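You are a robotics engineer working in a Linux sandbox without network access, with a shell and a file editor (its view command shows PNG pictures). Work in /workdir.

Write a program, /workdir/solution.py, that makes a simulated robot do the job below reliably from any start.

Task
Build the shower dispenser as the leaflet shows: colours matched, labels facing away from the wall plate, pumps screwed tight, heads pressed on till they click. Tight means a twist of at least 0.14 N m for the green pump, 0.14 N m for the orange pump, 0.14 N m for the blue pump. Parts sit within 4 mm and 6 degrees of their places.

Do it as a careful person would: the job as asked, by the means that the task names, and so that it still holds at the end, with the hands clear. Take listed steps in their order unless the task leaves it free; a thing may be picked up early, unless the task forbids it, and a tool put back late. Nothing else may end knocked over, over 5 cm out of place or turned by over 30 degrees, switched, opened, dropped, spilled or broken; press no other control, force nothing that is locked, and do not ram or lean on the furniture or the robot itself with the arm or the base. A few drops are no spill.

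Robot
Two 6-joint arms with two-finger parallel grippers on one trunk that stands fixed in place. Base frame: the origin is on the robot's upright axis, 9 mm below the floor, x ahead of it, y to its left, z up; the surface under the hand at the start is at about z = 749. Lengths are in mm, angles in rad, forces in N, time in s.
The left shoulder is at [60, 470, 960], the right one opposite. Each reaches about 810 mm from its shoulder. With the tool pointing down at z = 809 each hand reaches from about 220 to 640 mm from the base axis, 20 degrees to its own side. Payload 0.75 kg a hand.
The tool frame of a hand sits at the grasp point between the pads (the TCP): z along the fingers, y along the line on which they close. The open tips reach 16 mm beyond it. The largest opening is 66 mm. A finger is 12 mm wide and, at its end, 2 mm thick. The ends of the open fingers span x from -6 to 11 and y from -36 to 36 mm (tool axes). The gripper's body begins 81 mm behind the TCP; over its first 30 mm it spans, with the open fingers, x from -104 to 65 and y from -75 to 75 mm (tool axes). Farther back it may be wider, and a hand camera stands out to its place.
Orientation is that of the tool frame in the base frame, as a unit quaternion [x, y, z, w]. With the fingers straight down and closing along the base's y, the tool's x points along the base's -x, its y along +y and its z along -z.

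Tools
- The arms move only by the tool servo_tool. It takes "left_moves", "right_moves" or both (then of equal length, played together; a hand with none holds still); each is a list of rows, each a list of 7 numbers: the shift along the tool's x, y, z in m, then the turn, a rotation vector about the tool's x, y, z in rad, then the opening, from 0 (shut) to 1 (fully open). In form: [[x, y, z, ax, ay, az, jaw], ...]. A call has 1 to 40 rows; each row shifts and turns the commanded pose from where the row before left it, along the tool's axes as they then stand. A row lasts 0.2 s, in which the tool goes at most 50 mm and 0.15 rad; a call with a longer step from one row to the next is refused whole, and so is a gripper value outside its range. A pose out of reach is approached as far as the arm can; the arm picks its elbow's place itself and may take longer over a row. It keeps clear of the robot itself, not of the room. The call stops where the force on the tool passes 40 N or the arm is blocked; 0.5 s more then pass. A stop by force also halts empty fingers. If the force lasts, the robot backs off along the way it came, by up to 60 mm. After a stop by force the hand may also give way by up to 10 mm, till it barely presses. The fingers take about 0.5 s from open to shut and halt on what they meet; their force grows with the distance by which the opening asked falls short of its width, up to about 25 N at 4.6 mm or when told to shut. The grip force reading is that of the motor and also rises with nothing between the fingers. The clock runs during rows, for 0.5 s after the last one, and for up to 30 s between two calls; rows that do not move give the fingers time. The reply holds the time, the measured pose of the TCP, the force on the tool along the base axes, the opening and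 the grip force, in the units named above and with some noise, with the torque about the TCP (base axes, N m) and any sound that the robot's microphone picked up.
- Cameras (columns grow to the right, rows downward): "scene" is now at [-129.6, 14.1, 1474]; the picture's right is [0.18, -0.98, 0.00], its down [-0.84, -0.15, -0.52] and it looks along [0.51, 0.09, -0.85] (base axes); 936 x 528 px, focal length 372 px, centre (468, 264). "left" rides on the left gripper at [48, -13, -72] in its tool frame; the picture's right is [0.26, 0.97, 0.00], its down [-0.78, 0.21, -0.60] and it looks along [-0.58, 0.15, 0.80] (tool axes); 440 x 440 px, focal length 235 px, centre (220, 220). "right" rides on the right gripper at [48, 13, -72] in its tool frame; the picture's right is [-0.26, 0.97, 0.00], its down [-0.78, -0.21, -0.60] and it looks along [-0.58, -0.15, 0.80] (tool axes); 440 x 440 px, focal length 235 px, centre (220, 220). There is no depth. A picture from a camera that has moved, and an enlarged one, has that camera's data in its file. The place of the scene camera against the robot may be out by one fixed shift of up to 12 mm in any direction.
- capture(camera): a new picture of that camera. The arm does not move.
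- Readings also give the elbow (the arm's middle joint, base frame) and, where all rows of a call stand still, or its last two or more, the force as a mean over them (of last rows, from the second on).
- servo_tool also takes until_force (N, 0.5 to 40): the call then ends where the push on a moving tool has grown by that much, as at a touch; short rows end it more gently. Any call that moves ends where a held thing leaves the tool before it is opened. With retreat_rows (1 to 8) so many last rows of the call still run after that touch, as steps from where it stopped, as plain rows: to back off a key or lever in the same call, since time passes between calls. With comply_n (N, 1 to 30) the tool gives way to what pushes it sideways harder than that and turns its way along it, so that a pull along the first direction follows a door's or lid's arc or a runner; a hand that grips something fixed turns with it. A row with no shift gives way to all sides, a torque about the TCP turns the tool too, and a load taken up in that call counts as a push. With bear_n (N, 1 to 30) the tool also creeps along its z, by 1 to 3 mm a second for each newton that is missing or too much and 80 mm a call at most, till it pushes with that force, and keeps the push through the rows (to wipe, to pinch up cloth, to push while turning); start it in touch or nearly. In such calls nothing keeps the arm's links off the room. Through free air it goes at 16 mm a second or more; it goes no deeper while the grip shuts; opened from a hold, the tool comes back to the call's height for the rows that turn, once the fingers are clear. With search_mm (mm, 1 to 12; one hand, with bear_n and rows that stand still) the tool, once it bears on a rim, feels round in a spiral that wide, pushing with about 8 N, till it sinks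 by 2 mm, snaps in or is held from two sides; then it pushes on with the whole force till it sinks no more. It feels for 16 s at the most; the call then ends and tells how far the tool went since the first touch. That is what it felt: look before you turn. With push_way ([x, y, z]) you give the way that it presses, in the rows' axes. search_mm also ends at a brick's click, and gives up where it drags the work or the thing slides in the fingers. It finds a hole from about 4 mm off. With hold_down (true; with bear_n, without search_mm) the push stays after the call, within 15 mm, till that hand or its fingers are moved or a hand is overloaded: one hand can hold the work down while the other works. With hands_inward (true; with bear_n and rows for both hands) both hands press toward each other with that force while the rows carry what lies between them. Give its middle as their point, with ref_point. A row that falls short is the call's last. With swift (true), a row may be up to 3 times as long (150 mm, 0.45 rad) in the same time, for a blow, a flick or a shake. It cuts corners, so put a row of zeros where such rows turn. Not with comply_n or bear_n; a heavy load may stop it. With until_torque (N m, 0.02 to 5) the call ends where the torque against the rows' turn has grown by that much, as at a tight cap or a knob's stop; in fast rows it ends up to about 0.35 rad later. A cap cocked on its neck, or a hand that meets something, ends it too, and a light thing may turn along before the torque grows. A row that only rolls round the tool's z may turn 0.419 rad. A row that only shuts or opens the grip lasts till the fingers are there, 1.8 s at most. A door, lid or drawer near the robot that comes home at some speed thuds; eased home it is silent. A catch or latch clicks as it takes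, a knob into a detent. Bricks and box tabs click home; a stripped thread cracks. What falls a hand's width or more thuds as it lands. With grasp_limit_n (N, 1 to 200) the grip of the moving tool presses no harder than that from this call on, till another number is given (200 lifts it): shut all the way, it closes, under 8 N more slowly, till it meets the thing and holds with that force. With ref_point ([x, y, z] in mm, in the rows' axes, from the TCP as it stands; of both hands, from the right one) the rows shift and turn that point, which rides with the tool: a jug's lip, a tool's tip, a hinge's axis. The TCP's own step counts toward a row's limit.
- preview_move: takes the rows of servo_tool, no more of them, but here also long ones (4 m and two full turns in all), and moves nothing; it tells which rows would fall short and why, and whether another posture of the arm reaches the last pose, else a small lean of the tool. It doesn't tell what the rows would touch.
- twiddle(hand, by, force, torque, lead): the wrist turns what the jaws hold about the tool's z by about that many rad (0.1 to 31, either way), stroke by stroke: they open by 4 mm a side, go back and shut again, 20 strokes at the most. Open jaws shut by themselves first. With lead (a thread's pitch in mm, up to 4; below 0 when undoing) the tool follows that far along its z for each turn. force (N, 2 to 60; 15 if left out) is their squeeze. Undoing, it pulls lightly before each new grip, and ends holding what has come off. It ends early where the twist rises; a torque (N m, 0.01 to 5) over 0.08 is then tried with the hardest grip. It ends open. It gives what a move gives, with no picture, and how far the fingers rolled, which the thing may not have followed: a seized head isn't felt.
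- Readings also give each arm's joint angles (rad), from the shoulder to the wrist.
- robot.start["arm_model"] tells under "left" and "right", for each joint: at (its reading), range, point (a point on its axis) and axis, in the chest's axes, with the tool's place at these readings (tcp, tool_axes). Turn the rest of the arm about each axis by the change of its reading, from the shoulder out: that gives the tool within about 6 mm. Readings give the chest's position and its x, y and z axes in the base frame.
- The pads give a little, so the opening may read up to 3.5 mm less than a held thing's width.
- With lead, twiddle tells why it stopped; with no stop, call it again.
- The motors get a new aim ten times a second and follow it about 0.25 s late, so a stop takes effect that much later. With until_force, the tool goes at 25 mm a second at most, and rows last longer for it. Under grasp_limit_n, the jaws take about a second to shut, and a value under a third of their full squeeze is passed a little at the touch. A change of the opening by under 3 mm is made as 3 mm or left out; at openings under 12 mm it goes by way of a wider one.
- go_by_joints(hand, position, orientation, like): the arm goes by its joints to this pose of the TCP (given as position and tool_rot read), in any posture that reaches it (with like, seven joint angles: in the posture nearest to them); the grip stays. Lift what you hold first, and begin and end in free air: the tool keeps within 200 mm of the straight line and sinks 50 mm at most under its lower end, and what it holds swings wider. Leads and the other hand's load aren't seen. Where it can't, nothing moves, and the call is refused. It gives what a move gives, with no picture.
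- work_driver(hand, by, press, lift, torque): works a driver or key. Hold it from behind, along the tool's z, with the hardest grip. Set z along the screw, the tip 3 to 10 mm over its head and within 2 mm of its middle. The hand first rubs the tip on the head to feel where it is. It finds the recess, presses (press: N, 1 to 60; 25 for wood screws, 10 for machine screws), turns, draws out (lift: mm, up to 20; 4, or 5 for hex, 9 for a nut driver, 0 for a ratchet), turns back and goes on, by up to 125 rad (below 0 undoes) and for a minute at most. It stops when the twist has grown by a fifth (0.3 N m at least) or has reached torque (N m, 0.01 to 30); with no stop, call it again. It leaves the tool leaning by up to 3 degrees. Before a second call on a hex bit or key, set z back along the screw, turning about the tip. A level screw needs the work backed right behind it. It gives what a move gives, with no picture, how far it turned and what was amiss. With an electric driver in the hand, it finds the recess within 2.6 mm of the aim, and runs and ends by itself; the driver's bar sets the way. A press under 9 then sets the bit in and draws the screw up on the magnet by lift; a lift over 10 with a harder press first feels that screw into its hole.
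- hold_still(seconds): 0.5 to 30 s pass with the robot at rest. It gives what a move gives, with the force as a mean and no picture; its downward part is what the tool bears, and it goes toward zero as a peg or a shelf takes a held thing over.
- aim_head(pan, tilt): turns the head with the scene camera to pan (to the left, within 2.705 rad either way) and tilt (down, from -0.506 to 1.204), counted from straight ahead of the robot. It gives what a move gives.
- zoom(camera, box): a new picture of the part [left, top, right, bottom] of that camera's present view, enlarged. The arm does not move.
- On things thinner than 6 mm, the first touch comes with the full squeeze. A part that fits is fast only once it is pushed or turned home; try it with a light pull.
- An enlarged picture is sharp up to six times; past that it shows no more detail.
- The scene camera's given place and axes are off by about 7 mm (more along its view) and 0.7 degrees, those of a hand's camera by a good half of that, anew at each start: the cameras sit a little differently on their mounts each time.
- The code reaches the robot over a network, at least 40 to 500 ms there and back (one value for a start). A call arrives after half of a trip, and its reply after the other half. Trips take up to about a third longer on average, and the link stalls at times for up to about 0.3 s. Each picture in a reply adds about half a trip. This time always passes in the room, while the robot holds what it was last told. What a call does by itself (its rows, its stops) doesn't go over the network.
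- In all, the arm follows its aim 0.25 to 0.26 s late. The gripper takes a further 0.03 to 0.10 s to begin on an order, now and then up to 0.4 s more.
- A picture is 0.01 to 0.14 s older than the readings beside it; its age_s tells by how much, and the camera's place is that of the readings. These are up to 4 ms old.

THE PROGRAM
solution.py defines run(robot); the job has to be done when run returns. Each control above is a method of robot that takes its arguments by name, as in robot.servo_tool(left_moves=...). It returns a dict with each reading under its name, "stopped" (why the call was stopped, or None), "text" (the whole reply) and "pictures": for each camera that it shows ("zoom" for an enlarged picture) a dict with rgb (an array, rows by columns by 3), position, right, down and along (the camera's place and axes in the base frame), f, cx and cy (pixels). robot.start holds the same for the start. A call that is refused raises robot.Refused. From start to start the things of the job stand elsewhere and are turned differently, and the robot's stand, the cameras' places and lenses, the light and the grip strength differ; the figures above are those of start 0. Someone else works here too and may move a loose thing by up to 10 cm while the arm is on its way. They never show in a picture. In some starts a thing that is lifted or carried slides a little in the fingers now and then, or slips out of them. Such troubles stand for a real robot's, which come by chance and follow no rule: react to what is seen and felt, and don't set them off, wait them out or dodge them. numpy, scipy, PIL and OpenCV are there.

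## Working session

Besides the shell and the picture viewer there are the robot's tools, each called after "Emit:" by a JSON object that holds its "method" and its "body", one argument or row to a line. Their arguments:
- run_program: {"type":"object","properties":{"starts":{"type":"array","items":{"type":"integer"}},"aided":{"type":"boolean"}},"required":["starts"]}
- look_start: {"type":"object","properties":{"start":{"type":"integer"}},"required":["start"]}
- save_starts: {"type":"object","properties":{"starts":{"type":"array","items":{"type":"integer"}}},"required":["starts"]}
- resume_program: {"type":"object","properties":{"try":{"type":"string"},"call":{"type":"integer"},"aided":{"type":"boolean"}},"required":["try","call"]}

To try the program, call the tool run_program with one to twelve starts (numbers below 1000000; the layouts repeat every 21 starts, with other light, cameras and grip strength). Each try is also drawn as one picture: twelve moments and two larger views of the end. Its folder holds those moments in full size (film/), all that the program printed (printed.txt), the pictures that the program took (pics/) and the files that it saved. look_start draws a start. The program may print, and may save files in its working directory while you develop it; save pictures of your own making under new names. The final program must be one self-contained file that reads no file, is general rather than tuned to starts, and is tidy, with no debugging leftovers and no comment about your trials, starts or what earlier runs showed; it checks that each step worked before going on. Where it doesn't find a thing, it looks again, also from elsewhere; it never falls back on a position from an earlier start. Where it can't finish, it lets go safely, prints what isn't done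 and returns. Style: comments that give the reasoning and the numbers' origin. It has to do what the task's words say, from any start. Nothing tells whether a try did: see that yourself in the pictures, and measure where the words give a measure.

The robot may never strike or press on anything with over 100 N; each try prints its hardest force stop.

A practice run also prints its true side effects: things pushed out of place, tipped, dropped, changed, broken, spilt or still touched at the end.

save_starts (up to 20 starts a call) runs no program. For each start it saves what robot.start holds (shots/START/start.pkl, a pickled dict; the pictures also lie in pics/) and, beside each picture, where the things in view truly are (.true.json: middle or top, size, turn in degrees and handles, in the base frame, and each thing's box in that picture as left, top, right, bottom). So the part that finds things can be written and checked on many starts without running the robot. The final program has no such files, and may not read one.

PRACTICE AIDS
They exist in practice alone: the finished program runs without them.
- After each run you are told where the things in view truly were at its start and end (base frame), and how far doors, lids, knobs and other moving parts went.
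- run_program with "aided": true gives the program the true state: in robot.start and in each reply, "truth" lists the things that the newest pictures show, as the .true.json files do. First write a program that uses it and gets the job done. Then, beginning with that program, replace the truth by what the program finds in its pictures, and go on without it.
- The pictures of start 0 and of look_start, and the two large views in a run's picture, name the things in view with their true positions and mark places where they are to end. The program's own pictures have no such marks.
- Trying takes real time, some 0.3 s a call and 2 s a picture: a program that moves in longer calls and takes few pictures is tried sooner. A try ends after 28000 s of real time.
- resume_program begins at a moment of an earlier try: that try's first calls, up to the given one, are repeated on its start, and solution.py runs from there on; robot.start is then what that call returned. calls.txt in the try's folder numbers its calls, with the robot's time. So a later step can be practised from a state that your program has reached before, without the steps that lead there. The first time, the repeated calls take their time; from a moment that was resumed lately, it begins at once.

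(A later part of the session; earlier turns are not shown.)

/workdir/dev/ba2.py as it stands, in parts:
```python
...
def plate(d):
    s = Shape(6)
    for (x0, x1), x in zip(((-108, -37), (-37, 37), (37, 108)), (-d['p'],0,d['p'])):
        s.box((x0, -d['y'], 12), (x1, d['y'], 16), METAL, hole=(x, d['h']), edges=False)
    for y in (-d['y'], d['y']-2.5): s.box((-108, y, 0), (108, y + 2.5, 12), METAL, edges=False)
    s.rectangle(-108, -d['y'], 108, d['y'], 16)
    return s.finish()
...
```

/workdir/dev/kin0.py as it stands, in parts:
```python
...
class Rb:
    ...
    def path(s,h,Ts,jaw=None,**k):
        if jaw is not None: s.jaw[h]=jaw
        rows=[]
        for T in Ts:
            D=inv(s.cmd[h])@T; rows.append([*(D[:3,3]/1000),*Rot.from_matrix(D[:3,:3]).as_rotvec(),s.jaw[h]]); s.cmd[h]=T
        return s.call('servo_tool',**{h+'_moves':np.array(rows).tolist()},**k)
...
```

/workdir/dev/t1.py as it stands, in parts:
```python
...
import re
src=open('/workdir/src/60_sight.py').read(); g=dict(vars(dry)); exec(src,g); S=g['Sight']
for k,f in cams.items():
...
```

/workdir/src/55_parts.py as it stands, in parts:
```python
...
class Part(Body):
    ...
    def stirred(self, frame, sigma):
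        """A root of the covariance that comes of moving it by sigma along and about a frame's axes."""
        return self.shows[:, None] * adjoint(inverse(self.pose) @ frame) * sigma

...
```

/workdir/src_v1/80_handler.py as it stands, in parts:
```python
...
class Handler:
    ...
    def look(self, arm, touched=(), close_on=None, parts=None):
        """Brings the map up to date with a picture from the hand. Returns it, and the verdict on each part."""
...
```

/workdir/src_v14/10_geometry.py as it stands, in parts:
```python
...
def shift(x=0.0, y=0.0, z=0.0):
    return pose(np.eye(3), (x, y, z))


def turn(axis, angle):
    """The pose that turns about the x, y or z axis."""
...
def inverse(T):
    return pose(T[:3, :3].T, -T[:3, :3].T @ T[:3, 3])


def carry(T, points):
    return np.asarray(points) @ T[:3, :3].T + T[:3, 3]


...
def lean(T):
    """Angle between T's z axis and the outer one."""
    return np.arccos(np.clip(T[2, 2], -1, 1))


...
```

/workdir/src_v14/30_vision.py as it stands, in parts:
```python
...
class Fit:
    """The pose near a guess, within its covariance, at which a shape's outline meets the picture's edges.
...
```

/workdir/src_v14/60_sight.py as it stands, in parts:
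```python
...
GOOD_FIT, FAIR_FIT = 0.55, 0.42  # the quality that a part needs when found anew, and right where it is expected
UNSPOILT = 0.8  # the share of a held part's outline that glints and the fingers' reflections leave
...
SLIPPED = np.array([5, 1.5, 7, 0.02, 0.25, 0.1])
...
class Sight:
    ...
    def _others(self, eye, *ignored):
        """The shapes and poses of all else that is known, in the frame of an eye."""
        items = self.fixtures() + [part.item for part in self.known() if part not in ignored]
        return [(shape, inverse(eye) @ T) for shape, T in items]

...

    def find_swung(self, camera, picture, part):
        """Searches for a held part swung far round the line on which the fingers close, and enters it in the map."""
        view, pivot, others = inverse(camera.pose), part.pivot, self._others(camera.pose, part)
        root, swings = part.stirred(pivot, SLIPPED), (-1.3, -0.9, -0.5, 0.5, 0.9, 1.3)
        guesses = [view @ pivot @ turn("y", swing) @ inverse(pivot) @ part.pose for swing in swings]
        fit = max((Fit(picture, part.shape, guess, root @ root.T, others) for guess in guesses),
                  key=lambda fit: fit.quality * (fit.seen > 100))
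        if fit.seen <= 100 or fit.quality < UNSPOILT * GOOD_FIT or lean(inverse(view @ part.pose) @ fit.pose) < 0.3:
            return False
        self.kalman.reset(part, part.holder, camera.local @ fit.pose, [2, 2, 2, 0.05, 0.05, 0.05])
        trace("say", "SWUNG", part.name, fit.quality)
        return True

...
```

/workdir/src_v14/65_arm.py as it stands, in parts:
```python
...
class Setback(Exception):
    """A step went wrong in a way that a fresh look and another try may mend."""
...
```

```bash
cd /workdir && cat src/80_handler.py
```

```text
# ---------------------------------------------------------------------------------------------
# Taking and putting parts
# ---------------------------------------------------------------------------------------------

READY = 75.0  # the hand looks at a part from this far back before it takes it, and after it has let go
PUSH_GAP = 10.0  # between a part and the bottle that comes down to push it
TIPS = np.array([TIP_SIDE, 0, TIP_REACH])


def settle(arm, tool, within, point=TIPS):
    """Comes to a pose in stages, and corrects until a point of the tool is that close across the table."""
    back = unit(arm.model.pose[:3, 3] - tool[:3, 3])
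    arm.move(arm.line_to(shift(*8 * back) @ tool), SLOW)
    home_in(arm, tool, within, point)


def home_in(arm, tool, within, point):
    for _ in range(4):
        arm.move([arm.nearest(tool, point)], CREEP)
        if np.linalg.norm((carry(arm.model.pose, point) - carry(tool, point)) * (1, 1, 0.25)) < within:
            break


def withdraw(arm):
    arm.move(arm.line_to(backed_off(arm.model.pose, READY)), SLOW)


@contextlib.contextmanager
def venture(arm):
    """If anything goes wrong in the tight spot that the hand now enters, it comes straight back out."""
    start = arm.model.pose
    try:
        yield
    except Setback:
        if arm.jaw == 0 and not arm.held:
            arm.set_jaw(arm.opening + SPARE_OPENING)
        arm.move(arm.line_to(start), SLOW)
        raise


class Handler(Scout):
    """Takes parts and puts them down. destinations holds the place at which each part is to end."""

    def __init__(self, robot):
        super().__init__(robot)
        self.destinations = {}

    def clearable(self, part):
        """The things that may be put aside to make room for a part."""
        waiting = [part, *(owner for owner, _ in self.room.reserved)]
        return [other for other in self.sight.loose() if other not in waiting]

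    def choose_grasp(self, part, goal, aside, inertia):
        """The arm and grasp that best get the part to the goal; inertia is the cost of a rad of joint travel."""
        planner = Planner(self.room, part, goal, grasps_for(part), aside)
        here, poses = Place(part, np.eye(4), goal.travel if part.holder else LIFT), equivalents(part, part.pose)
        costs = np.minimum(planner.costs(here, planner.items),
                           planner.costs(here, self.room.items(part, *self.clearable(part))) + CLEARING_COST)
        ready = backed_off(poses[:, None] @ planner.tools, READY)
        costs += [inertia * np.linalg.norm(arm.model.solve(ready) - arm.q, axis=-1) for arm in self.arms]
        try:
            number, choice, _ = planner.cheapest(costs.min(1))
        except Setback:
            self.examine(part)  # the next try is not to fail on the same mistake in the map
            raise
        # The map takes over that one of the part's equivalent poses to which the grasp belongs.
        self.kalman.reframe(part, inverse(part.pose) @ poses[costs[number, :, choice].argmin()])
        trace("plan", self, part, self.arms[number], planner.grasps[choice], costs[number, :, choice].min())
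        return self.arms[number], planner.grasps[choice]

    def make_room(self, arm, part, grasp):
        """Puts aside the first thing that lies on the part, or in its way or the hand's. Returns whether there was one."""
        tool = part.pose @ grasp.tool
        centres, radii = approach_balls(tool, grasp.opening)
        drag = haul(arm, part, tool)
        lifted = [(part.shape, shift(z=height) @ part.pose) for height in range(4, 40, 4)]
        dragged = [(part.shape, shift(*share * drag) @ part.pose) for share in (0.25, 0.5, 0.75, 1) if drag.any()]
        for other in self.clearable(part):
            skin = carry(other.pose, other.shape.skin)
            if min(clearance([other.item], centres, radii - 1), clearance(lifted, skin, -0.5),
                   clearance(dragged, skin, 8)) <= 0:
                around = part.surroundings(25)
                needed = np.vstack([around, around + drag, centres - radii[:, None], centres + radii[:, None]])
                self.room.reserved.append((part, (block_shape(needed.min(0), needed.max(0), TABLE), np.eye(4))))
                try:
                    self.put_aside(other)
                finally:
                    self.room.reserved.pop()
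                return True
        return False

    def put_aside(self, part):
        trace("say", "ASIDE", part.name)
        arm = self.pick(part, self.destinations[part], aside=True)
        self.set_down(arm, self.carry_on(arm, self.destinations[part], aside=True))

    def pick(self, part, goal, aside=False):
        """Takes the part and lifts it. Returns the arm."""
        if part in self.lost or not part.known:
            self.search(part)
        seen = False
        for _ in range(9):
            # Once the hand is there, it keeps its grasp unless another is much better.
            arm, grasp = self.choose_grasp(part, goal, aside, 2 if seen else 0.2)
            ready = limited(arm.model.solve(backed_off(part.pose @ grasp.tool, READY)))
            if self.make_room(arm, part, grasp):
                seen = False
            elif seen and abs(ready - arm.q).max() < 0.15:
                grasp.cost += 2  # if this grasp does not get the job done, others get their turn
                with venture(arm):
                    self.grip(arm, part, grasp, goal.travel if part.holder else LIFT)
                return arm
            else:
                arm.jaw = FULL_OPENING
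                try:
                    self.travel(arm, ready)
                    seen = self.confirm(arm, part)
                except Setback:
                    grasp.cost += 4  # another grasp comes with another way there and another view
                    raise
        raise Setback(f"the {part.name} does not keep still")

    def grip(self, arm, part, grasp, travel):
        """Closes in on the part, with a last look just before the fingers pass it, grips it and lifts it."""
        arm.jaw, planned = grasp.opening, part.pose @ grasp.tool
        settle(arm, backed_off(planned, 36 if part.kind in ("bottle", "bracket") else 24), 1.5)
        there = self.look(arm, parts=[part])[1][part]
        tool = part.pose @ grasp.tool
        if there is False or np.linalg.norm(tool[:3, 3] - planned[:3, 3]) > 5:
            raise Setback(f"the {part.name} has moved")
        arm.move(arm.line_to(backed_off(tool, 8)), SLOW)
        arm.move(arm.line_to(tool), CREEP, touching=True)
        arm.set_jaw(0)
        trace("gripped", self, part, arm, grasp)
        if not max(grasp.width - 5, EMPTY) < arm.opening < grasp.width + 3:
            raise Setback(f"the fingers missed the {part.name}")
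        self.kalman.loosen(part, [2, 2, 0.5, 0.005, 0.005, 0.1], shift(*tool[:3, 3]))
        self.kalman.hand_over(part, arm.model)
        arm.held, arm.taken_at = part, tool
        if (drag := haul(arm, part, tool)).any():
            arm.taken_at = shift(*drag) @ tool
            arm.move(arm.line_to(shift(z=2) @ arm.taken_at), CREEP, touching=True)
        # It goes straight up, unless something overhangs it; then it leaves the way that the hand came.
        upright, slanted = arm.line_to(shift(z=travel + 15) @ arm.taken_at), arm.line_to(backed_off(arm.taken_at, 45))
        tight = travel == LIFT and self.room.gaps(arm, upright[1:]).min() < min(self.room.gaps(arm, slanted[1:]).min(), 5)
        arm.move(slanted if tight else upright, SLOW)
        self.check_grip(arm)
        # The fingers hold 32 mm of the wall plate. With half of that gone, the bracket is put back before it falls.
        if part.kind == "bracket" and np.linalg.norm(carry(part.local, grasp.tool[:3, 3])) > 16:
            self.set_down(arm, Place(self.table, inverse(self.table.pose) @ arm.taken_at @ inverse(grasp.tool)))
            raise Setback("the bracket has slid in the fingers")

    def check_grip(self, arm, touched=(), close_on=None, parts=None):
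        """Sees how the part sits in the fingers, and that it still does."""
        part, (picture, verdicts) = arm.held, self.look(arm, touched, close_on, parts)
        if not verdicts[part] and part.long and self.sight.find_swung(arm.camera, picture, part):
            raise Setback(f"the {part.name} has swung round in the fingers")
        if verdicts[part] is False:
            raise Setback(f"the {part.name} has slipped")
        return verdicts

    @staticmethod
    def above(arm, place, height):
        """The tool's pose with its load this high above a place."""
        return shift(z=height) @ place.pose @ inverse(arm.held.local)

    def carry_on(self, arm, goal, aside=False):
        """Takes the held part to above the goal, or above the next stop on its way there. Returns that place.
        If the part swings round in the fingers meanwhile, the way is planned anew."""
        part, number = arm.held, self.arms.index(arm)
        for _ in range(3):
            grasps = [Grasp(inverse(part.local), arm.opening, 0), *grasps_for(part)]
            planner, first_costs = Planner(self.room, part, goal, grasps, aside), np.full((2, len(grasps)), np.inf)
            first_costs[number, 0] = 0
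            chosen = planner.cheapest(first_costs)[2]
            wanted = equivalents(part, chosen.pose)[planner.costs(chosen, planner.items)[number, :, 0].argmin()]
            place = Place(chosen, inverse(chosen.pose) @ wanted, chosen.travel)
            trace("bring", self, part, arm, place, chosen is goal)
            self.travel(arm, arm.model.solve(self.above(arm, place, place.travel + 25)))
            if part.long:
                with contextlib.suppress(Setback):  # whatever comes next checks again
                    self.check_grip(arm, parts=[part])
            if lean(grasps[0].tool @ part.local) < 0.25:
                break
        return place

    def bring(self, part, goal):
        """Gets the part to above the goal. Returns the arm that holds it, and the goal as turned for that grasp."""
        for _ in range(5):
            arm = self.pick(part, goal)
            place = self.carry_on(arm, goal)
            if place.base is goal:
                return arm, place
            self.set_down(arm, place)
        raise Setback(f"the {part.name} gets no nearer to its place")

    def lower(self, arm, place, height):
        self.check_grip(arm)
        with venture(arm):
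            settle(arm, self.above(arm, place, 10), 2, arm.held.local[:3, 3])
            arm.move(arm.line_to(self.above(arm, place, height)), CREEP, touching=True)

    def set_down(self, arm, place):
        """Stands the held part on the table."""
        part = arm.held
        self.lower(arm, place, -1)
        self.release(arm)
        self.sight.lay(part, inverse(self.table.pose) @ place.pose, FLAT)
        withdraw(arm)
        self.confirm(arm, part)

    def choose_push(self, part, bottle):
        """The stroke of a bottle's flat side that leaves the part easiest to take, however it turns on
        the way: the place at which the bottle starts and the way that it goes, or None if no stroke helps."""
        taking, pushing = (Planner(self.room, thing, None, grasps_for(thing)) for thing in (part, bottle))
        items, table = self.room.items(part, bottle), self.table.pose
        middle, skin = carry(part.pose, part.anchor), carry(part.pose, part.shape.skin)

        def hardship(way, angle):
            end = shift(*middle + way) @ turn("z", angle) @ shift(*-middle) @ part.pose
            return min(taking.least_cost(Place(self.table, inverse(table) @ end), items), 20)

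        best = hardship(0, 0), None
        for angle, length in grid(full_circle(24), np.arange(40, 270, 25)):
            along = turn("z", angle)
            ways = np.linspace(0, length, 6)[:, None] * along[:3, 0]
            behind = ((skin - middle) @ along[:3, 0]).min() - PUSH_GAP - bottle.shape.corners[-1, 0]
            start = shift(*(middle - table[:3, 3])[:2]) @ along @ shift(x=behind)
            if (min(clearance(items, carry(table @ start, bottle.shape.skin) + ways[:, None], 6).min(),
                    clearance(items, middle + ways[2:], 20)) < 0 or self.sight.inside_rim(middle + ways[-1]) < 50):
                continue
            cost = length / 150 + np.mean([hardship(ways[-1], a) for a in full_circle(7)])
            for side in full_circle(4) if cost < best[0] else ():
                place = None
                for way in ways[::-1]:
                    place = Place(self.table, shift(*way) @ start @ turn("z", side), then=place)
                best = min(best, (cost + pushing.least_cost(place, items) / 4, (place, ways[-1])), key=by_cost)
        return best[1]

    def push_free(self, part):
        """Shoves a part into the open with a bottle, which reaches lower than the fingers. Returns whether it did."""
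        bottles = [thing for thing in self.sight.loose() if thing.kind == "bottle"]
        bottle = min(bottles, key=lambda thing: np.linalg.norm((thing.pose - part.pose)[:3, 3]), default=None)
        if not (push := bottle and self.choose_push(part, bottle)):
            return False
        start, stroke = push
        trace("say", "NUDGE", part.name, part.pose[:2, 3], stroke)
        arm, place = self.bring(bottle, start)
        self.lower(arm, place, 3)
        self.lost.add(part)
        end = shift(*stroke) @ self.above(arm, place, 3)
        with venture(arm):
            arm.move(arm.line_to(end), CREEP, touching=True)
        self.kalman.reset(part, None, shift(*stroke - PUSH_GAP * unit(stroke)) @ part.pose, MOVED)
        arm.move(arm.line_to(shift(z=35) @ shift(*-15 * unit(stroke)) @ end), SLOW)
        self.set_down(arm, self.carry_on(arm, self.destinations[bottle], aside=True))
        self.examine(part)
        return True

    def release(self, arm):
        part, arm.held = arm.held, None
        self.kalman.hand_over(part, None)
        self.kalman.loosen(part, [1.5, 1.5, 3, 0.04, 0.04, 0.03])
        arm.set_jaw(arm.opening + SPARE_OPENING)

    def free_hand(self, arm):
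        """Sets down what the hand still holds after a setback: on a free spot, or else where it came from."""
        part = arm.held
        arm.set_jaw(0)
        if arm.opening > EMPTY:
            with contextlib.suppress(Setback):
                self.set_down(arm, self.carry_on(arm, self.destinations[part], aside=True))
                if part.kind == "head":  # one that did not go on may be upside down, which shows only in its spout
                    self.examine(part)
        if arm.held and arm.opening > EMPTY:
            lowest = carry(arm.taken_at @ part.local, part.shape.skin)[:, 2].min()
            tool = shift(z=max(self.table.pose[2, 3] - lowest, 0) + 2) @ arm.taken_at
            self.travel(arm, arm.model.solve(shift(z=45) @ tool))
            arm.play(arm.line_to(tool), touching=True, until_force=15)
        if arm.held:
            self.release(arm)
            self.lost.add(part)
            withdraw(arm)
```

```bash
cd /workdir && cat src/90_job.py
```

```text
# ---------------------------------------------------------------------------------------------
# The job
# ---------------------------------------------------------------------------------------------

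# How each kind of part goes on, in heights above a bottle's bottom, as measured on built-up parts.
#   seat:   where it comes to rest by its own weight
#   rim:    the edge that it has to get past
#   levels: those of its own sections that can catch on that edge, in the order in which they meet it
#   slack:  how far off the middle it may be there
#   lever:  how far from its middle it can hang on that edge
#   drop:   how far above its seat it is let go, so that the fingertips touch nothing
Fitting = collections.namedtuple("Fitting", "seat rim levels slack lever drop")
PUMP_HOME, PITCH = 129.2, 3.0  # a pump screws down from its seat to here, in three turns
FITTINGS = {"bottle": Fitting(0, LIP - FLOOR, [LIP - WALL_TOP, 0], 1.2, 12, 0),  # it passes the wall plate first
            "plate": Fitting(102.5, MOUTH, [PLATE_UNDERSIDE], 0.7, 75, 0.5),
            "collar": Fitting(119.5, MOUTH, [0], 0.7, 12, 4.5),
            "pump": Fitting(138, MOUTH, [TUBE_END, -21], 1, 12, 4),
            "head": Fitting(PUMP_HOME + STEM_TOP - 4, PUMP_HOME + STEM_TOP, [0], 0.7, 0, 0)}
POCKET_PLAY = np.array([0.4, 0.4, 0.05, 0.005, 0.005, 0.015])
SEATED = np.array([0.7, 0.7, 0.4, 0.008, 0.008, FREE])  # the play of a part that is seen to sit
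ASKEW = np.radians(20)  # a held part that leans this far has been levered round, and no stirring gets it in
CAP_GRIP = 20.5  # height of the TCP above a cap's lower rim, at which the tips stay clear of the collar
# The twist to screw to (N m): the task's 0.14, the wrist's friction of 0.03, and twice the reading's noise.
TIGHT = 0.25
STEADYING = 7.0  # the push (N) that keeps the dispenser from turning along; by its weight it barely holds 0.14 N m
SPOUT_SLACK = np.radians(2.5)  # under half of the task's 6 degrees
FINISHED_SHAPE = block_shape((-118, -34, 0), (118, 32, 165), TABLE)


class Necks:
    """The frame, level with the bottles' bottoms, that best fits their three mouths as they lean in the pockets."""

    def __init__(self, bottles):
        self.bottles = bottles

    @property
    def pose(self):
        mouths = np.array([carry(bottle.pose, (0, 0, MOUTH)) for bottle in self.bottles])
        along = turn("z", np.arctan2(*(mouths[2] - mouths[0])[1::-1]))
        misses = mouths @ along[:3, :3] - [(x, 0, MOUTH) for x in STATION.values()]
        return along @ shift(*(misses.min(0) + misses.max(0)) / 2)


class Builder(Handler):
    """The steps of the leaflet. Each can be begun anew after a setback."""

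    def __init__(self, robot):
        super().__init__(robot)
        self.offered, self.seated = set(), set()  # the parts that have been above their places, and that sit in them
        self.turns = collections.Counter()  # how far each pump has been screwed
        self.flaws = []  # what is amiss and cannot be mended
        self.site = self.destinations[self.bracket] = Place(self.table, np.eye(4))
        for (kind, material), part in self.parts.items():
            if fitting := FITTINGS.get(kind):
                seat = shift(STATION.get(material, 0), POCKET_Y, FLOOR + fitting.seat)
                self.destinations[part] = Place(self.site, seat, fitting.rim - fitting.seat - fitting.levels[0] + 5)

    def steps(self):
        def each(task, action):
            return [(task.format(name), functools.partial(action, colour)) for colour, name in COLOURS.items()]

        return [("find the parts", self.take_stock), ("get at the parts", self.free_parts),
                ("stand the bracket within reach", self.place_bracket),
                *each("put the {} bottle in", self.fit_bottle), ("put the neck plate on", self.fit_plate),
                *each("put the {} collar on", self.fit_collar), *each("put the {} pump in", self.fit_pump),
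                *each("screw the {} pump tight", self.screw_pump), *each("press the {} head on", self.fit_head)]

    def persist(self, task, action):
        """Tries a step until it works. After each setback it empties the hands and looks everything
        over, since the map may be out of date. Returns whether it worked."""
        troubles = Setback, self.sight.robot.Refused, ValueError  # the last comes of a picture with nothing in it
        for arm in self.arms:
            arm.wary = False
        for _ in range(9):
            try:
                action()
                trace("stage", self, task)
                return True
            except troubles as trouble:
                print(f"Trying to {task}: {trouble}")
                trace("setback", self, trouble)
            for arm in 2 * self.arms:
                with contextlib.suppress(*troubles):
                    if arm.held:
                        self.free_hand(arm)
            with contextlib.suppress(*troubles):
                self.survey()
        return False

    def take_stock(self):
        self.survey()
        for arm in self.arms[::-1]:
            self.calibrate(arm)
        for part in self.parts.values():
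            # What stays hidden now is looked for again when its turn comes, with fewer things on the table.
            with contextlib.suppress(Setback):
                if not part.known:
                    self.search(part)
                if part.kind == "bottle":
                    self.check_label(part)

    def can_take(self, part, items):
        return Planner(self.room, part, None, grasps_for(part)).least_cost(Place(part, np.eye(4)), items) < 6

    def hemmed_in(self):
        """The small parts that are hard to take, even when all that can be taken is out of the way."""
        left = [part for part in self.sight.loose() if part.kind in ("collar", "pump", "head")]
        while True:
            gone = set(self.sight.loose()) - set(left)
            free = [part for part in left if self.can_take(part, self.room.items(part, *gone))]
            if not free:
                return left
            left = [part for part in left if part not in free]

    def free_parts(self):
        """Pushes hemmed-in parts into the open while the bottles are still loose to do it with."""
        for part in self.hemmed_in():
            self.examine(part)
        for _ in range(6):
            if not any(self.push_free(part) for part in self.hemmed_in()):
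                break

    def choose_site(self):
        """Settles where the bracket is to stand. One hand has to point straight down over every pocket,
        to screw and to press; the other should reach there too, and few things should have to make way."""
        bracket, table = self.bracket, self.table.pose
        poses = self.sight.front @ level_poses(np.arange(280, 560, 20), np.arange(-440, 441, 20), full_circle(24))
        pockets = carry_each(poses, np.array([(x, 0, 0) for x in STATION.values()]))
        radii = np.array([np.linalg.norm((pockets - arm.model.shoulder[:3, 3])[..., :2], axis=-1) for arm in self.arms])
        keep = (radii.max(2).min(0) < 510) & (radii.min((0, 2)) > 300)
        poses, costs = poses[keep], np.maximum(radii.max((0, 2)) - 700, 0)[keep] / 35
        outline = carry_each(table @ poses, grid(np.linspace(-118, 118, 9), (-32, 0, 32), (10,)))
        fixed = self.room.items(*self.sight.loose())
        keep = (clearance(fixed, outline, 70) > 0) & (self.sight.inside_rim(outline).min(1) > 55)
        poses, costs, outline = poses[keep], costs[keep], outline[keep]
        for part in self.clearable(bracket):
            crowding = 1 / (1 + np.exp(clearance([part.item], outline, 55 if part.kind == "plate" else 40) / 6))
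            costs += crowding * (RELAY_COST if self.can_take(part, self.room.items(part)) else 2 * CLEARING_COST)
        planner = Planner(self.room, bracket, self.site, grasps_for(bracket))
        taking = planner.costs(Place(bracket, np.eye(4)), fixed).min(1)
        putting = np.array([[reach_costs(arm, bracket, table @ poses @ tool, LIFT) for tool in planner.tools]
                            for arm in self.arms])
        costs += np.minimum((taking[..., None] + putting).min((0, 1)), taking.min() + putting.min((0, 1)) + CLEARING_COST)
        # The way there may need a change of hands, for which the table has no room.
        while np.isfinite(costs.min()):
            self.site.local = poses[costs.argmin()]
            trace("say", "SITE", costs.min(), poses[costs.argmin()][:2, 3], np.degrees(heading(poses[costs.argmin()])))
            planner.items = self.room.items(bracket, *filter(self.crowds_site, self.clearable(bracket)))
            with contextlib.suppress(Setback):
                planner.cheapest(taking)
                return
            costs[np.linalg.norm((poses - self.site.local)[:, :2, (0, 3)] * (50, 1), axis=(1, 2)) < 110] = np.inf
        raise Setback("there is no place to take the bracket to")

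    def crowds_site(self, part):
        """Whether the part lies where the dispenser will stand, or so close that no hand will get at it."""
        finished = FINISHED_SHAPE, self.site.pose
        if clearance([finished], carry(part.pose, part.shape.skin), 30 if part.kind == "bottle" else 15) < 0:
            return True
        fixed = self.room.items(self.bracket, *self.sight.loose())
        return part.kind != "bottle" and self.can_take(part, fixed) and not self.can_take(part, [*fixed, finished])

    def place_bracket(self):
        bracket = self.bracket
        bracket.movable, self.room.reserved = True, []
        if bracket in self.lost or not bracket.known:
            self.search(bracket)
        self.choose_site()
        self.room.reserved = [(bracket, (FINISHED_SHAPE, self.site.pose))]
        for part in self.clearable(bracket):
            if self.crowds_site(part):
                self.put_aside(part)
        self.set_down(*self.bring(bracket, self.site))
        bracket.movable = False

    def shaken(self):
        """Tells the map that the dispenser was touched, so that its parts may have shifted within their play."""
        self.kalman.loosen(self.bracket, 0.2 * TOUCHED)
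        for part in self.sight.known():
            if part.holder is self.bracket:
                self.kalman.loosen(part, POCKET_PLAY)

    def look_ahead(self, arm, holder):
        """Sees how the load sits in the fingers, and that the dispenser is still under it. The load hides
        much of that from the hand, so the scene camera looks as well."""
        sight, near = self.sight, self.check_grip(arm, [holder])
        stack = [part for part in near if part.footing is self.bracket]
        picture = sight.picture(sight.scene, carry(self.bracket.pose, FINISHED_SHAPE.corners))
        afar = {part: sight.follow(sight.scene, picture, part, [STILL]) for part in [*stack, arm.held]}
        trace("look", self, None, afar)
        if not near[arm.held] and afar[arm.held] is False:
            raise Setback(f"the {arm.held.name} has slipped")
        if not any(near[part] or afar[part] for part in stack) and False in (near[holder], *map(afar.get, stack)):
            raise Setback(f"the {holder.name} is not where it was")

    def look_from_beside(self, arm, place, entry, holder):
        """A small part hides the rim below it, which has its own colour, so the hand steps back to see both."""
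        rim, hover, part = shift(z=entry) @ place.pose, self.above(arm, place, entry + 20), arm.held

        def drawback(tool):
            eye = inverse(tool @ arm.camera.local)
            rays = unit(carry(eye @ rim, 5 * CUBE))
            hidden = cast_scene([(part.shape, eye @ tool @ part.local)], rays)[0] < FAR
            return hidden.mean() + rays[:, 1].mean() + FAR * ~within_range(arm.model.solve(tool))

        beside = min((shift(40 * np.cos(a), 40 * np.sin(a)) @ hover for a in full_circle(24)), key=drawback)
        arm.move([limited(arm.model.solve(tool)) for tool in (hover, beside)], 2 * SLOW)
        self.look_ahead(arm, holder)
        self.check_grip(arm, close_on=np.vstack([part.surroundings(4), carry(rim, 20 * CUBE - (0, 0, 20))]))
        arm.move([limited(arm.model.solve(self.above(arm, place, entry + height))) for height in (20, 10)], SLOW)

    def dip(self, arm, place, level, nudge, enough):
        """Lines the held part up just above the rim and bears down lightly. Returns whether it went deep enough.

        Friction holds a part on the rim's chamfer, so one that stays up is stirred, with the wrist
        taking back what the push has swung it aside.
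        """
        part = arm.held
        fitting = FITTINGS[part.kind]
        entry, point = fitting.rim - fitting.seat - level, carry(part.local, (0, 0, level))
        poised = nudge @ self.above(arm, place, entry + 3)
        if not within_range(arm.model.solve(poised)) or lean(part.pose) > ASKEW:
            raise Setback(f"the {part.name} has turned too far in the fingers")
        home_in(arm, poised, fitting.slack, point)
        tool = nudge @ self.above(arm, place, entry - 7)
        q = arm.nearest(tool, point)
        arm.move([q], CREEP, touching=True)
        self.shaken()
        for radius in (0, 1.5, 3):
            if radius:
                back = np.clip(carry(tool, point) - carry(part.pose, (0, 0, level)), -2.5, 2.5)[:2]
                q = q + arm.nearest(shift(*back) @ arm.model.pose, point, wrist_only=True) - arm.q
                arm.stir(q, radius)
            if fitting.lever:
                self.check_grip(arm, parts=[part])
            depth = entry + place.pose[2, 3] - part.pose[2, 3] - lean(part.pose) * fitting.lever
            trace("say", "STIR" if radius else "FEED", part.name, part.pose[:3, 3] - place.pose[:3, 3] - (0, 0, entry), np.degrees(lean(part.pose)).round(1), "depth %.1f" % depth, level, "elbow %.2f" % arm.q[2])
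            if depth > enough or lean(part.pose) > ASKEW:
                break
        return depth > enough

    def feed(self, arm, place, level, holder):
        """Lowers the held part until its section at this level is past the rim. The arm lands about as far
        off as the parts have play, so it may have to hop up and dip again."""
        part = arm.held
        entry = FITTINGS[part.kind].rim - FITTINGS[part.kind].seat - level
        for hop in range(7):
            small = part.kind in ("collar", "head")
            arm.move(arm.line_to(self.above(arm, place, entry + (16 if small else 10))), SLOW)
            if hop and part.kind == "head":
                # A head that is on after all clings to its stem, and has now lifted the pump with it.
                if self.sight.follow(arm.camera, self.sight.picture(arm.camera), holder, [STILL]) is False:
                    return
            if small:
                self.look_from_beside(arm, place, entry, holder)
            else:
                self.look_ahead(arm, holder)
            # An arm that meets the rim slides away from its shoulder, so it aims a little short. Its give there
< truncated lines 260-292 >
...ht.find(arm.camera, self.look(arm)[0], part, rests)
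                    and self.sight.find(arm.camera, self.sight.picture(arm.camera, part.surroundings(25)), part, rests)):
                self.kalman.reset(part, self.plate, inverse(self.plate.pose) @ part.pose, [3, 3, 3, 0.1, 0.1, 0.1])
                if self.inspect(part):
                    return True
        return False

    def sits_near(self, part, holder, place, arm=None):
        """Whether the part is seen at its place, stuck on the way there, or fallen beside it.
        If so, it rides on the dispenser in the map."""
        def seen_at(height, sigma, hand=None):
            self.kalman.reset(part, holder, inverse(holder.pose) @ shift(z=height) @ place.pose, sigma)
            return self.inspect(part, hand)

        last = part.pose
        if (seen_at(0, [1.5, 1.5, 2, 0.03, 0.03, 0.08], arm)
                or seen_at(min(place.travel, 30) / 2, [4, 4, 10, 0.15, 0.15, 0.2])
                or self.plate in self.seated and part.kind != "pump" and self.lies_on_plate(part)):
            self.lost.discard(part)
            return True
        self.kalman.reset(part, None, last, MOVED)
        self.lost.add(part)
        return False

    def fit(self, part, holder, base, local):
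        """Puts a part on at a pose in the base's frame, and sees that it sits there."""
        fitting, place = FITTINGS[part.kind], Place(base, local, self.destinations[part].travel)
        # A part that left the fingers right above its place may have fallen into it.
        if not (part in self.lost & self.offered and self.sits_near(part, holder, place)):
            arm, place = self.bring(part, place)
            self.offered.add(part)
            self.look_ahead(arm, holder)
            with venture(arm):
                for level in fitting.levels:
                    self.feed(arm, place, level, holder)
                if part.pose[2, 3] > place.pose[2, 3] + fitting.drop + 1:
                    arm.move(arm.line_to(self.above(arm, place, fitting.drop)), CREEP, touching=True)
                trace("say", "DOWN", part.pose[:3, 3] - place.pose[:3, 3])
                # The rims are 25 mm up. A part that jams lower down is let go, since pulling would lift the bottle.
                if part.pose[2, 3] > place.pose[2, 3] + 22:
                    raise Setback(f"the {part.name} is still on the rim")
            self.release(arm)
            self.lost.add(part)
            self.shaken()
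            withdraw(arm)
            if not self.sits_near(part, holder, place, arm):
                raise Setback(f"the {part.name} is not at its place")
        trace("say", "RESULT", part.name, to_twist(inverse(place.pose) @ part.pose) * (1, 1, 1, 57, 57, 57))
        if part.kind == "pump":  # its cap may stay up on the mouth until it is turned
            place = Place(place, shift(z=np.clip(part.pose[2, 3] - place.pose[2, 3], 0, MOUTH - fitting.seat)))
        miss = inverse(place.pose) @ part.pose
        if abs(miss[:3, 3]).max() > 4 or lean(miss) > np.radians(8):
            raise Setback(f"the {part.name} does not sit right")
        self.kalman.pin(part, holder, inverse(holder.pose) @ place.pose, SEATED)
        self.seated.add(part)

    def check_label(self, bottle):
        """Whether a bottle is white in front or plain behind. If two views deny it, it is turned round in the map."""
        # Points just under the surface count as hidden in a glancing view, which could not tell the faces apart.
        spots, eyes, denials = grid(np.linspace(-14, 14, 5), (-21.7, 21.7), np.linspace(72, 98, 4)), [], 0
        while denials < 2 and len(eyes) < 4:
            arm = self.view(carry(bottle.pose, spots), 180, eyes)
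            picture, points = self.look(arm)[0], carry(bottle.pose, spots)
            eyes.append(arm.camera.pose[:3, 3])
            shown = picture.label_at(picture.pixels(carry(inverse(arm.camera.pose), points)))
            visible = (shown != BLACK) & self.sight.unhidden(eyes[-1], points)
            fitting = ((shown == bottle.material) == (spots[:, 1] > 0))[visible]
            trace("say", "LABEL", len(fitting), fitting.sum())
            if len(fitting) > 5 and fitting.mean() > 0.5:
                return True
            denials += len(fitting) > 5
        if denials:
            self.kalman.reframe(bottle, turn("z", np.pi))
        return not denials

    def fit_bottle(self, colour):
        bottle = self.parts["bottle", colour]
        if not any(part.holder is self.bracket for part in self.sight.known()):
            self.survey()
            if np.linalg.norm(to_twist(inverse(self.site.pose) @ self.bracket.pose) * np.repeat((1, 75), 3)) > 30:
                self.place_bracket()
        self.fit(bottle, self.bracket, self.bracket, self.destinations[bottle].local)
        if not self.check_label(bottle):
            raise Setback(f"the label of the {bottle.name} faces the wall plate")

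    def fit_plate(self):
        necks = Necks([self.parts["bottle", colour] for colour in COLOURS])
        self.fit(self.plate, self.bracket, necks, shift(z=FITTINGS["plate"].seat))

    def fit_collar(self, colour):
        bottle = self.parts["bottle", colour]
        self.fit(self.parts["collar", colour], bottle, bottle, shift(z=FITTINGS["collar"].seat))

    def fit_pump(self, colour):
        bottle = self.parts["bottle", colour]
        self.fit(self.parts["pump", colour], bottle, bottle, shift(z=FITTINGS["pump"].seat))

    def from_above(self, part, headings):
        """The arm and the attitude, among these headings, that best point straight down over a part."""
        attitudes = np.array([turn("z", a) @ turn("y", np.pi) for a in headings])
        q = np.array([arm.model.solve(shift(*carry(part.pose, (0, 0, 30))) @ attitudes) for arm in self.arms])
        number, choice = np.unravel_index((strain(q) + FAR * ~within_range(q)).argmin(), q.shape[:2])
        return self.arms[number], attitudes[choice]

    def wound_back(self, arm, pump):
        """The tool's pose on the pump's cap, with the wrist rolled anticlockwise nearly to its stop."""
        cap = shift(*carry(pump.pose, (0, 0, CAP_GRIP)))
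        tools = np.array([cap @ turn("z", a) @ turn("y", np.pi) for a in full_circle(72)])
        return tools[abs(arm.model.solve(tools)[:, 5] + arm.side * 2.85).argmin()]

    @staticmethod
    def tighten(arm):
        """Turns on in small steps, bearing down ever harder, but not up to the wrist's own stop, which would
        feel like a tight pump. Returns the twist reached, as a mean of three readings."""
        q, twists = arm.q, [0]
        for step in range(1, 10):
            q = q + arm.side * 0.04 * np.eye(6)[5]
            if np.mean(twists) > TIGHT or abs(q[5]) > JOINT_HIGH[5]:
                break
            twists = []
            for _ in range(3):
                arm.play([q] * 2, touching=True, pushes=STEADYING + step)
                twists.append(arm.twist)
            trace("say", "TWIST", *np.round(twists, 2))
        return np.mean(twists)

    def leave_cap(self, arm, pump):
        """Lets go of a pump and rises off it. The cap can cling to a finger, which would lift the bottles out
        of their pockets, so the jaws first open wide, and do so anew until it is seen to stay behind."""
        arm.play([arm.q], touching=True)
        for again in range(4):
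            if again:
                arm.set_jaw(36)
            arm.set_jaw(FULL_OPENING)
            if self.sight.follow(arm.camera, self.sight.picture(arm.camera), pump, [TOUCHED]):
                break
        trace("say", "LEAVE", again)
        arm.jaw = 48
        arm.move(arm.line_to(shift(z=25) @ arm.model.pose), SLOW)

    def screw_pump(self, colour):
        """Screws a pump down in strokes of nearly a turn, until the twist rises with its cap on the collar."""
        pump, stroke = self.parts["pump", colour], 5.7
        arm = self.from_above(pump, full_circle(4))[0]
        arm.jaw = 48
        self.travel(arm, arm.model.solve(shift(z=50) @ self.wound_back(arm, pump)))
        if self.look(arm, [pump])[1][pump] is False and not self.inspect(pump):
            raise Setback(f"the {pump.name} is not where it was")
        with venture(arm):
            for _ in range(6):
                tool = self.wound_back(arm, pump)
                arm.move([arm.model.solve(shift(z=22) @ tool)], FAST)
                settle(arm, tool, 0.9, (0, 0, 10))
                arm.set_jaw(0)
                if arm.opening < 29:
                    raise Setback(f"the fingers missed the {pump.name}")
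                tool = arm.model.pose
                end = arm.nearest(shift(z=-PITCH * stroke / (2 * np.pi)) @ tool, (0, 0, 10))
                start, end[5] = arm.q, arm.q[5] + arm.side * stroke
                resisted = arm.play(np.linspace(start, end, MOST_ROWS + 1)[1:], touching=True, until_torque=0.1,
                                    pushes=np.minimum(2.5 * np.arange(MOST_ROWS) + 2, STEADYING))
                twist = self.tighten(arm) if resisted or arm.twist > 0.15 else 0
                self.turns[pump] += abs(arm.q - start)[5] / (2 * np.pi)
                pump.local = shift(z=arm.model.pose[2, 3] - tool[2, 3]) @ pump.local
                self.shaken()
                self.kalman.loosen(self.bracket, 0.1 * np.eye(6)[5], pump.pivot)
                self.kalman.loosen(pump, [0.2, 0.2, 3, 0.005, 0.005, 0])
                self.leave_cap(arm, pump)
                verdicts = self.look(arm, [pump], parts=[self.plate, *(self.parts["pump", c] for c in COLOURS)])[1]
                if not any(verdicts[part] for part in verdicts if part is not pump):
                    raise Setback("the dispenser has turned along")
                trace("say", "SCREW", pump.name, pump.local[:3, 3], resisted and resisted[:20], "%.2f" % twist)
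                if twist > TIGHT and self.turns[pump] > 2.9 and pump.local[2, 3] < PUMP_HOME + 2.5:
                    self.kalman.pin(pump, pump.holder, shift(z=PUMP_HOME) @ turn("z", heading(pump.local)), SEATED)
                    return withdraw(arm)
        raise Setback(f"the {pump.name} does not get tight")

    def spout_error(self, head):
        """How far the spout is turned from facing straight away from the wall plate."""
        return heading(inverse(self.bracket.pose) @ head.pose)

    def look_down_on(self, head):
        """Brings a hand, pointing straight down, to above a head, and sees how that is turned."""
        arm, attitude = self.from_above(head, heading(head.pose) + np.pi * np.array([-0.5, 0.5]))
        arm.jaw = 50
        self.travel(arm, arm.model.solve(shift(*carry(head.pose, (0, 0, 60))) @ attitude))
        self.look(arm, [head])
        if not self.look(arm, close_on=head.surroundings(15))[1][head] and not self.inspect(head):
            self.kalman.hand_over(head, None)
            self.lost.add(head)
            self.seated.discard(head)
            raise Setback(f"the {head.name} is not on its pump")
        trace("say", "SPOUT", head.name, "%.1f" % np.degrees(self.spout_error(head)), head.local[:3, 3])
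        return arm, attitude

    def turn_spout(self, arm, attitude, head):
        """Turns a head that sits loosely on its stem; once it has clicked, it is locked to the pump."""
        error, arm.jaw = self.spout_error(head), 36
        with venture(arm):
            settle(arm, shift(*carry(head.pose, (0, 0, TIP_REACH + 4))) @ attitude, 0.8, (0, 0, 10))
            arm.set_jaw(0)
            arm.move([arm.q + arm.side * error * np.eye(6)[5]], CREEP, touching=True)
            arm.set_jaw(36)
        arm.move(arm.line_to(shift(z=40) @ arm.model.pose), SLOW)
        head.local = head.local @ turn("z", -error)
        self.kalman.loosen(head, [0.1, 0.1, 0.5, 0.005, 0.005, 0.08])
        self.shaken()

    def press(self, arm, attitude, head):
        """Presses on a head with the nearly shut fingertips, harder and harder, until its click is heard."""
        tool = shift(*carry(head.pose, (0, 0, HEAD_TOP))) @ attitude @ shift(*-TIPS)
        arm.set_jaw(6)
        with venture(arm):
            settle(arm, shift(z=3) @ tool, 1)
            arm.move([arm.nearest(shift(z=-1) @ tool, TIPS)], CREEP, touching=True)
        tool = shift(*carry(arm.model.pose, TIPS) - carry(tool, TIPS)) @ tool
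        for push in range(4, 38, 3):
            # The wrist takes back what the big joints give sideways, which would tip the dispenser over.
            level = shift(z=arm.model.pose[2, 3] - tool[2, 3]) @ tool
            q = np.r_[arm.model.solve(level)[:3], arm.nearest(level, TIPS, wrist_only=True)[3:]]
            stopped = arm.play([q] * 2, touching=True, pushes=(push - 1.5, push))
            clicked = re.search("heard.*(snap|click)", arm.reply["text"])
            trace("say", "PRESS", push, carry(arm.model.pose, TIPS) - carry(tool, TIPS), arm.reply[arm.name + "_ft_force"])
            # A head clicks after 5 mm; tips that have gone much farther have slid off it.
            if clicked or stopped or np.linalg.norm(carry(arm.model.pose, TIPS) - carry(tool, TIPS)) > 8.5:
                break
        if not stopped:
            arm.play([q] * 3, touching=True, pushes=(0.6 * push, 0.3 * push, 1))
        arm.move(arm.line_to(shift(z=25) @ tool), SLOW)
        self.kalman.loosen(head, [1, 1, 4, 0.06, 0.06, 0.1])
        self.shaken()
        return clicked

    def fit_head(self, colour):
        head, pump = self.parts["head", colour], self.parts["pump", colour]
        if head not in self.seated:
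            facing_out = turn("z", heading(inverse(pump.pose) @ self.bracket.pose))
            self.fit(head, pump, pump, shift(z=FITTINGS["head"].seat - PUMP_HOME) @ facing_out)
        for _ in range(4):
            arm, attitude = self.look_down_on(head)
            if np.linalg.norm(head.local[:2, 3]) > 2.5:  # several times its play, so it has to be put on anew
                self.seated.discard(head)
                raise Setback(f"the stem is not in the socket of the {head.name}")
            if abs(self.spout_error(head)) < SPOUT_SLACK:
                break
            self.turn_spout(arm, attitude, head)
        else:
            raise Setback(f"the spout of the {head.name} does not come round")
        if not self.press(arm, attitude, head):
            raise Setback(f"the {head.name} has not clicked")
        self.look_down_on(head)
        if abs(self.spout_error(head)) > np.radians(6):  # turning it back now would loosen the pump
            self.flaws.append(f"turn the spout of the {head.name} straight")


def run(robot):
    builder = Builder(robot)
    steps = builder.steps()
    while steps and builder.persist(*steps[0]):
        del steps[0]
    for arm in builder.arms:
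        builder.persist(f"take the {arm.name} hand away", functools.partial(builder.park, arm))
    undone = builder.flaws + [task for task, _ in steps]
    print("Not done: " + ", ".join(undone) if undone else "The dispenser is built.")
```

```bash
cd /workdir && python3 - <<'E'
import sys; sys.path.insert(0,'dev'); from sub import sub
sub('src/60_sight.py','''    def find_swung(self, camera, picture, part):
        """Searches for a held part swung far round the line on which the fingers close, and enters it in the map."""
        view, pivot, others = inverse(camera.pose), part.pivot, self._others(camera.pose, part)
        root, swings = part.stirred(pivot, SLIPPED), (-1.3, -0.9, -0.5, 0.5, 0.9, 1.3)
        guesses = [view @ pivot @ turn("y", swing) @ inverse(pivot) @ part.pose for swing in swings]
        fit = max((Fit(picture, part.shape, guess, root @ root.T, others) for guess in guesses),
                  key=lambda fit: fit.quality * (fit.seen > 100))
        if fit.seen <= 100 or fit.quality < UNSPOILT * GOOD_FIT or lean(inverse(view @ part.pose) @ fit.pose) < 0.3:
            return False
''','''    def find_slipped(self, camera, picture, part):
        """Searches for a held part that has swung far round the line on which the fingers close, or for
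        the bracket that has slid down between them, and enters it in the map."""
        view, pivot, others = inverse(camera.pose), part.pivot, self._others(camera.pose, part)
        root, slides = part.stirred(pivot, SLIPPED), [shift(z=-18), shift(z=-28)] if part.kind == "bracket" else []
        swings = [pivot @ turn("y", angle) @ inverse(pivot) for angle in (-1.3, -0.9, -0.5, 0.5, 0.9, 1.3)]
        fit = max((Fit(picture, part.shape, view @ slip @ part.pose, root @ root.T, others) for slip in swings + slides),
                  key=lambda fit: fit.quality * (fit.seen > 100))
        change, gripped = inverse(view @ part.pose) @ fit.pose, (inverse(part.pose) @ pivot)[:3, 3]
        slid = slides and np.linalg.norm(carry(change, gripped) - gripped) > HALF_HOLD
        if fit.seen <= 100 or fit.quality < UNSPOILT * GOOD_FIT or not (slid or lean(change) > SWUNG):
            return False
''')
sub('src/80_handler.py','''        part, (picture, verdicts) = arm.held, self.look(arm, touched, close_on, parts)
        if not verdicts[part] and part.long and self.sight.find_swung(arm.camera, picture, part):
            raise Setback(f"the {part.name} has swung round in the fingers")
''','''        part, (picture, verdicts) = arm.held, self.look(arm, touched, close_on, parts)
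        expected = part.local
        if not verdicts[part] and part.long and self.sight.find_slipped(arm.camera, picture, part):
            if lean(inverse(expected) @ part.local) > SWUNG:
                raise Setback(f"the {part.name} has swung round in the fingers")
            verdicts[part] = True
''')
sub('src/80_handler.py','''        # The fingers hold 32 mm of the wall plate. With half of that gone, the bracket is put back before it falls.
        if part.kind == "bracket" and np.linalg.norm(carry(part.local, grasp.tool[:3, 3])) > 16:
''','''        # A bracket that has slid half way out is put back before it falls.
        if part.kind == "bracket" and np.linalg.norm(carry(part.local, grasp.tool[:3, 3])) > HALF_HOLD:
''')
E
sed -n 1,30p src/60_sight.py; grep -n "find_swung" src/*.py dev/hook.py; grep -n "def reset" -A14 src/50_world.py
```

```text
# ---------------------------------------------------------------------------------------------
# Looking
# ---------------------------------------------------------------------------------------------

GOOD_FIT, FAIR_FIT = 0.55, 0.42  # the quality that a part needs when found anew, and right where it is expected
UNSPOILT = 0.8  # the share of a held part's outline that glints and the fingers' reflections leave
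DECK = deck_shape()
TABLE_EDGE = 230.0  # where the table comes into the scene camera's view, beyond the deck
# The leaflet, an A3 sheet that leans back, with a margin. As black, its drawings are never taken for parts.
LEAFLET, LEAFLET_LEAN = block_shape((-10, -225, 0), (150, 225, 315), BLACK), 0.42
# How far a thing may have moved since it was last seen: untouched, touched, shoved, and in the fingers.
STILL = np.array([0.15, 0.15, 0.03, 3e-4, 3e-4, 0.001])
TOUCHED = np.array([2.5, 2.5, 0.1, 0.002, 0.002, 0.05])
MOVED = np.array([10, 10, 0.3, 0.005, 0.005, 0.2])
GRIPPED = np.array([1.5, 0.3, 1.5, 0.004, 0.05, 0.015])
SLIPPED = np.array([5, 1.5, 7, 0.02, 0.25, 0.1])


def camera_pose(data):
    u, _, v = np.linalg.svd(np.c_[data["right"], data["down"], data["along"]])
    return pose(u @ v, data["position"])


class Camera(Body):
    def __init__(self, kalman, name, data, local, sigma, holder=None):
        super().__init__(kalman, local, sigma)
        self.name, self.holder = name, holder
        self.focal, self.centre = data["f"], np.array([data["cx"], data["cy"]])
        self.size = np.array(data["rgb"].shape[1::-1])
47:    def reset(self, part, holder, local, sigma):
48-        """Forgets where the part was, and puts it at this pose on a holder, or, with none, in the map."""
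49-        part.local, part.holder = local, holder
50-        self.redefine(part.slot, 0 * part.rows)
51-        self.covariance[part.slot, part.slot] = np.diag(part.shows * sigma) ** 2
52-
53-    def reframe(self, node, change):
54-        """What was seen of the node holds, but its own frame is taken to be turned or shifted by this much."""
55-        self.redefine(node.slot, adjoint(inverse(change)) @ node.rows)
56-        node.local = node.local @ change
57-
58-    def hand_over(self, node, holder):
59-        """From now on the node rides with this holder, or, with none, stays where it is."""
60-        T, rows = relative(node, holder) if holder else node.locate()
61-        self.redefine(node.slot, rows)
```

```bash
cd /workdir && python3 - <<'E'
import sys; sys.path.insert(0,'dev'); from sub import sub
sub('src/60_sight.py','''SLIPPED = np.array([5, 1.5, 7, 0.02, 0.25, 0.1])
''','''SLIPPED = np.array([5, 1.5, 7, 0.02, 0.25, 0.1])
SWUNG = 0.3  # a part that turns farther than this in the fingers has to be searched for, and taken anew
HALF_HOLD = 16.0  # the fingers hold 32 mm of the wall plate
''')
E
dev/r.sh 103_start258/state_039 2 3; ls runs/103_start258 | head
```

```text
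2959 lines
calls.txt
film.png
printed.txt
solution.py
state_039.pkl
state_050.pkl
state_133.pkl
state_152.pkl
state_226.pkl
state_300.pkl
```

Emit:
{"method": "resume_program", "body": {
  "try": "103_start258",
  "call": 39
}}

```text
start 258: the program ran to its end; ended at 150 s after 20 calls; force stops 0; side effects: none; picture: runs/106_start258/film.png
truly, at the start (base frame, mm): dispenser bracket middle [381.0, -89.0, 769.0], turned 84.0 degrees; shampoo bottle middle [568.0, 443.0, 806.0], turned 81.0 degrees; green collar middle [345.0, 302.0, 738.0], turned -141.0 degrees; conditioner bottle middle [249.0, 367.0, 806.0], turned -113.0 degrees; orange collar middle [520.0, 199.0, 738.0], turned 139.0 degrees; body wash bottle middle [488.0, 102.0, 806.0], turned 176.0 degrees; blue collar middle [476.0, -25.0, 738.0], turned 174.0 degrees; neck plate middle [241.0, 123.0, 742.0], turned 85.0 degrees; green pump middle [293.0, -125.0, 745.0], turned 137.0 degrees; green pump head middle [334.0, -275.0, 743.0], turned 13.0 degrees; orange pump middle [408.0, -414.0, 745.0], turned -47.0 degrees; orange pump head middle [356.0, -412.0, 743.0], turned 91.0 degrees; blue pump middle [582.0, -289.0, 746.0], turned 157.0 degrees; blue pump head middle [332.0, 117.0, 743.0], turned 95.0 degrees
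truly, at the end (base frame, mm): dispenser bracket middle [484.0, 354.0, 769.0], turned -30.0 degrees; shampoo bottle middle [568.0, 443.0, 806.0], turned 81.0 degrees; green collar middle [345.0, 302.0, 738.0], turned -141.0 degrees; conditioner bottle middle [249.0, 367.0, 806.0], turned -113.0 degrees; orange collar middle [520.0, 199.0, 738.0], turned 139.0 degrees; body wash bottle middle [488.0, 102.0, 806.0], turned 176.0 degrees; blue collar middle [476.0, -25.0, 738.0], turned 174.0 degrees; neck plate middle [241.0, 123.0, 742.0], turned 85.0 degrees; green pump middle [293.0, -125.0, 745.0], turned 137.0 degrees; green pump head middle [334.0, -275.0, 743.0], turned 13.0 degrees; orange pump middle [408.0, -414.0, 745.0], turned -47.0 degrees; orange pump head middle [356.0, -412.0, 743.0], turned 91.0 degrees; blue pump middle [582.0, -289.0, 746.0], turned 157.0 degrees; blue pump head middle [332.0, 117.0, 743.0], turned 95.0 degrees; dispenser leaflet middle [742.0, 79.0, 867.0], turned -102.0 degrees
```

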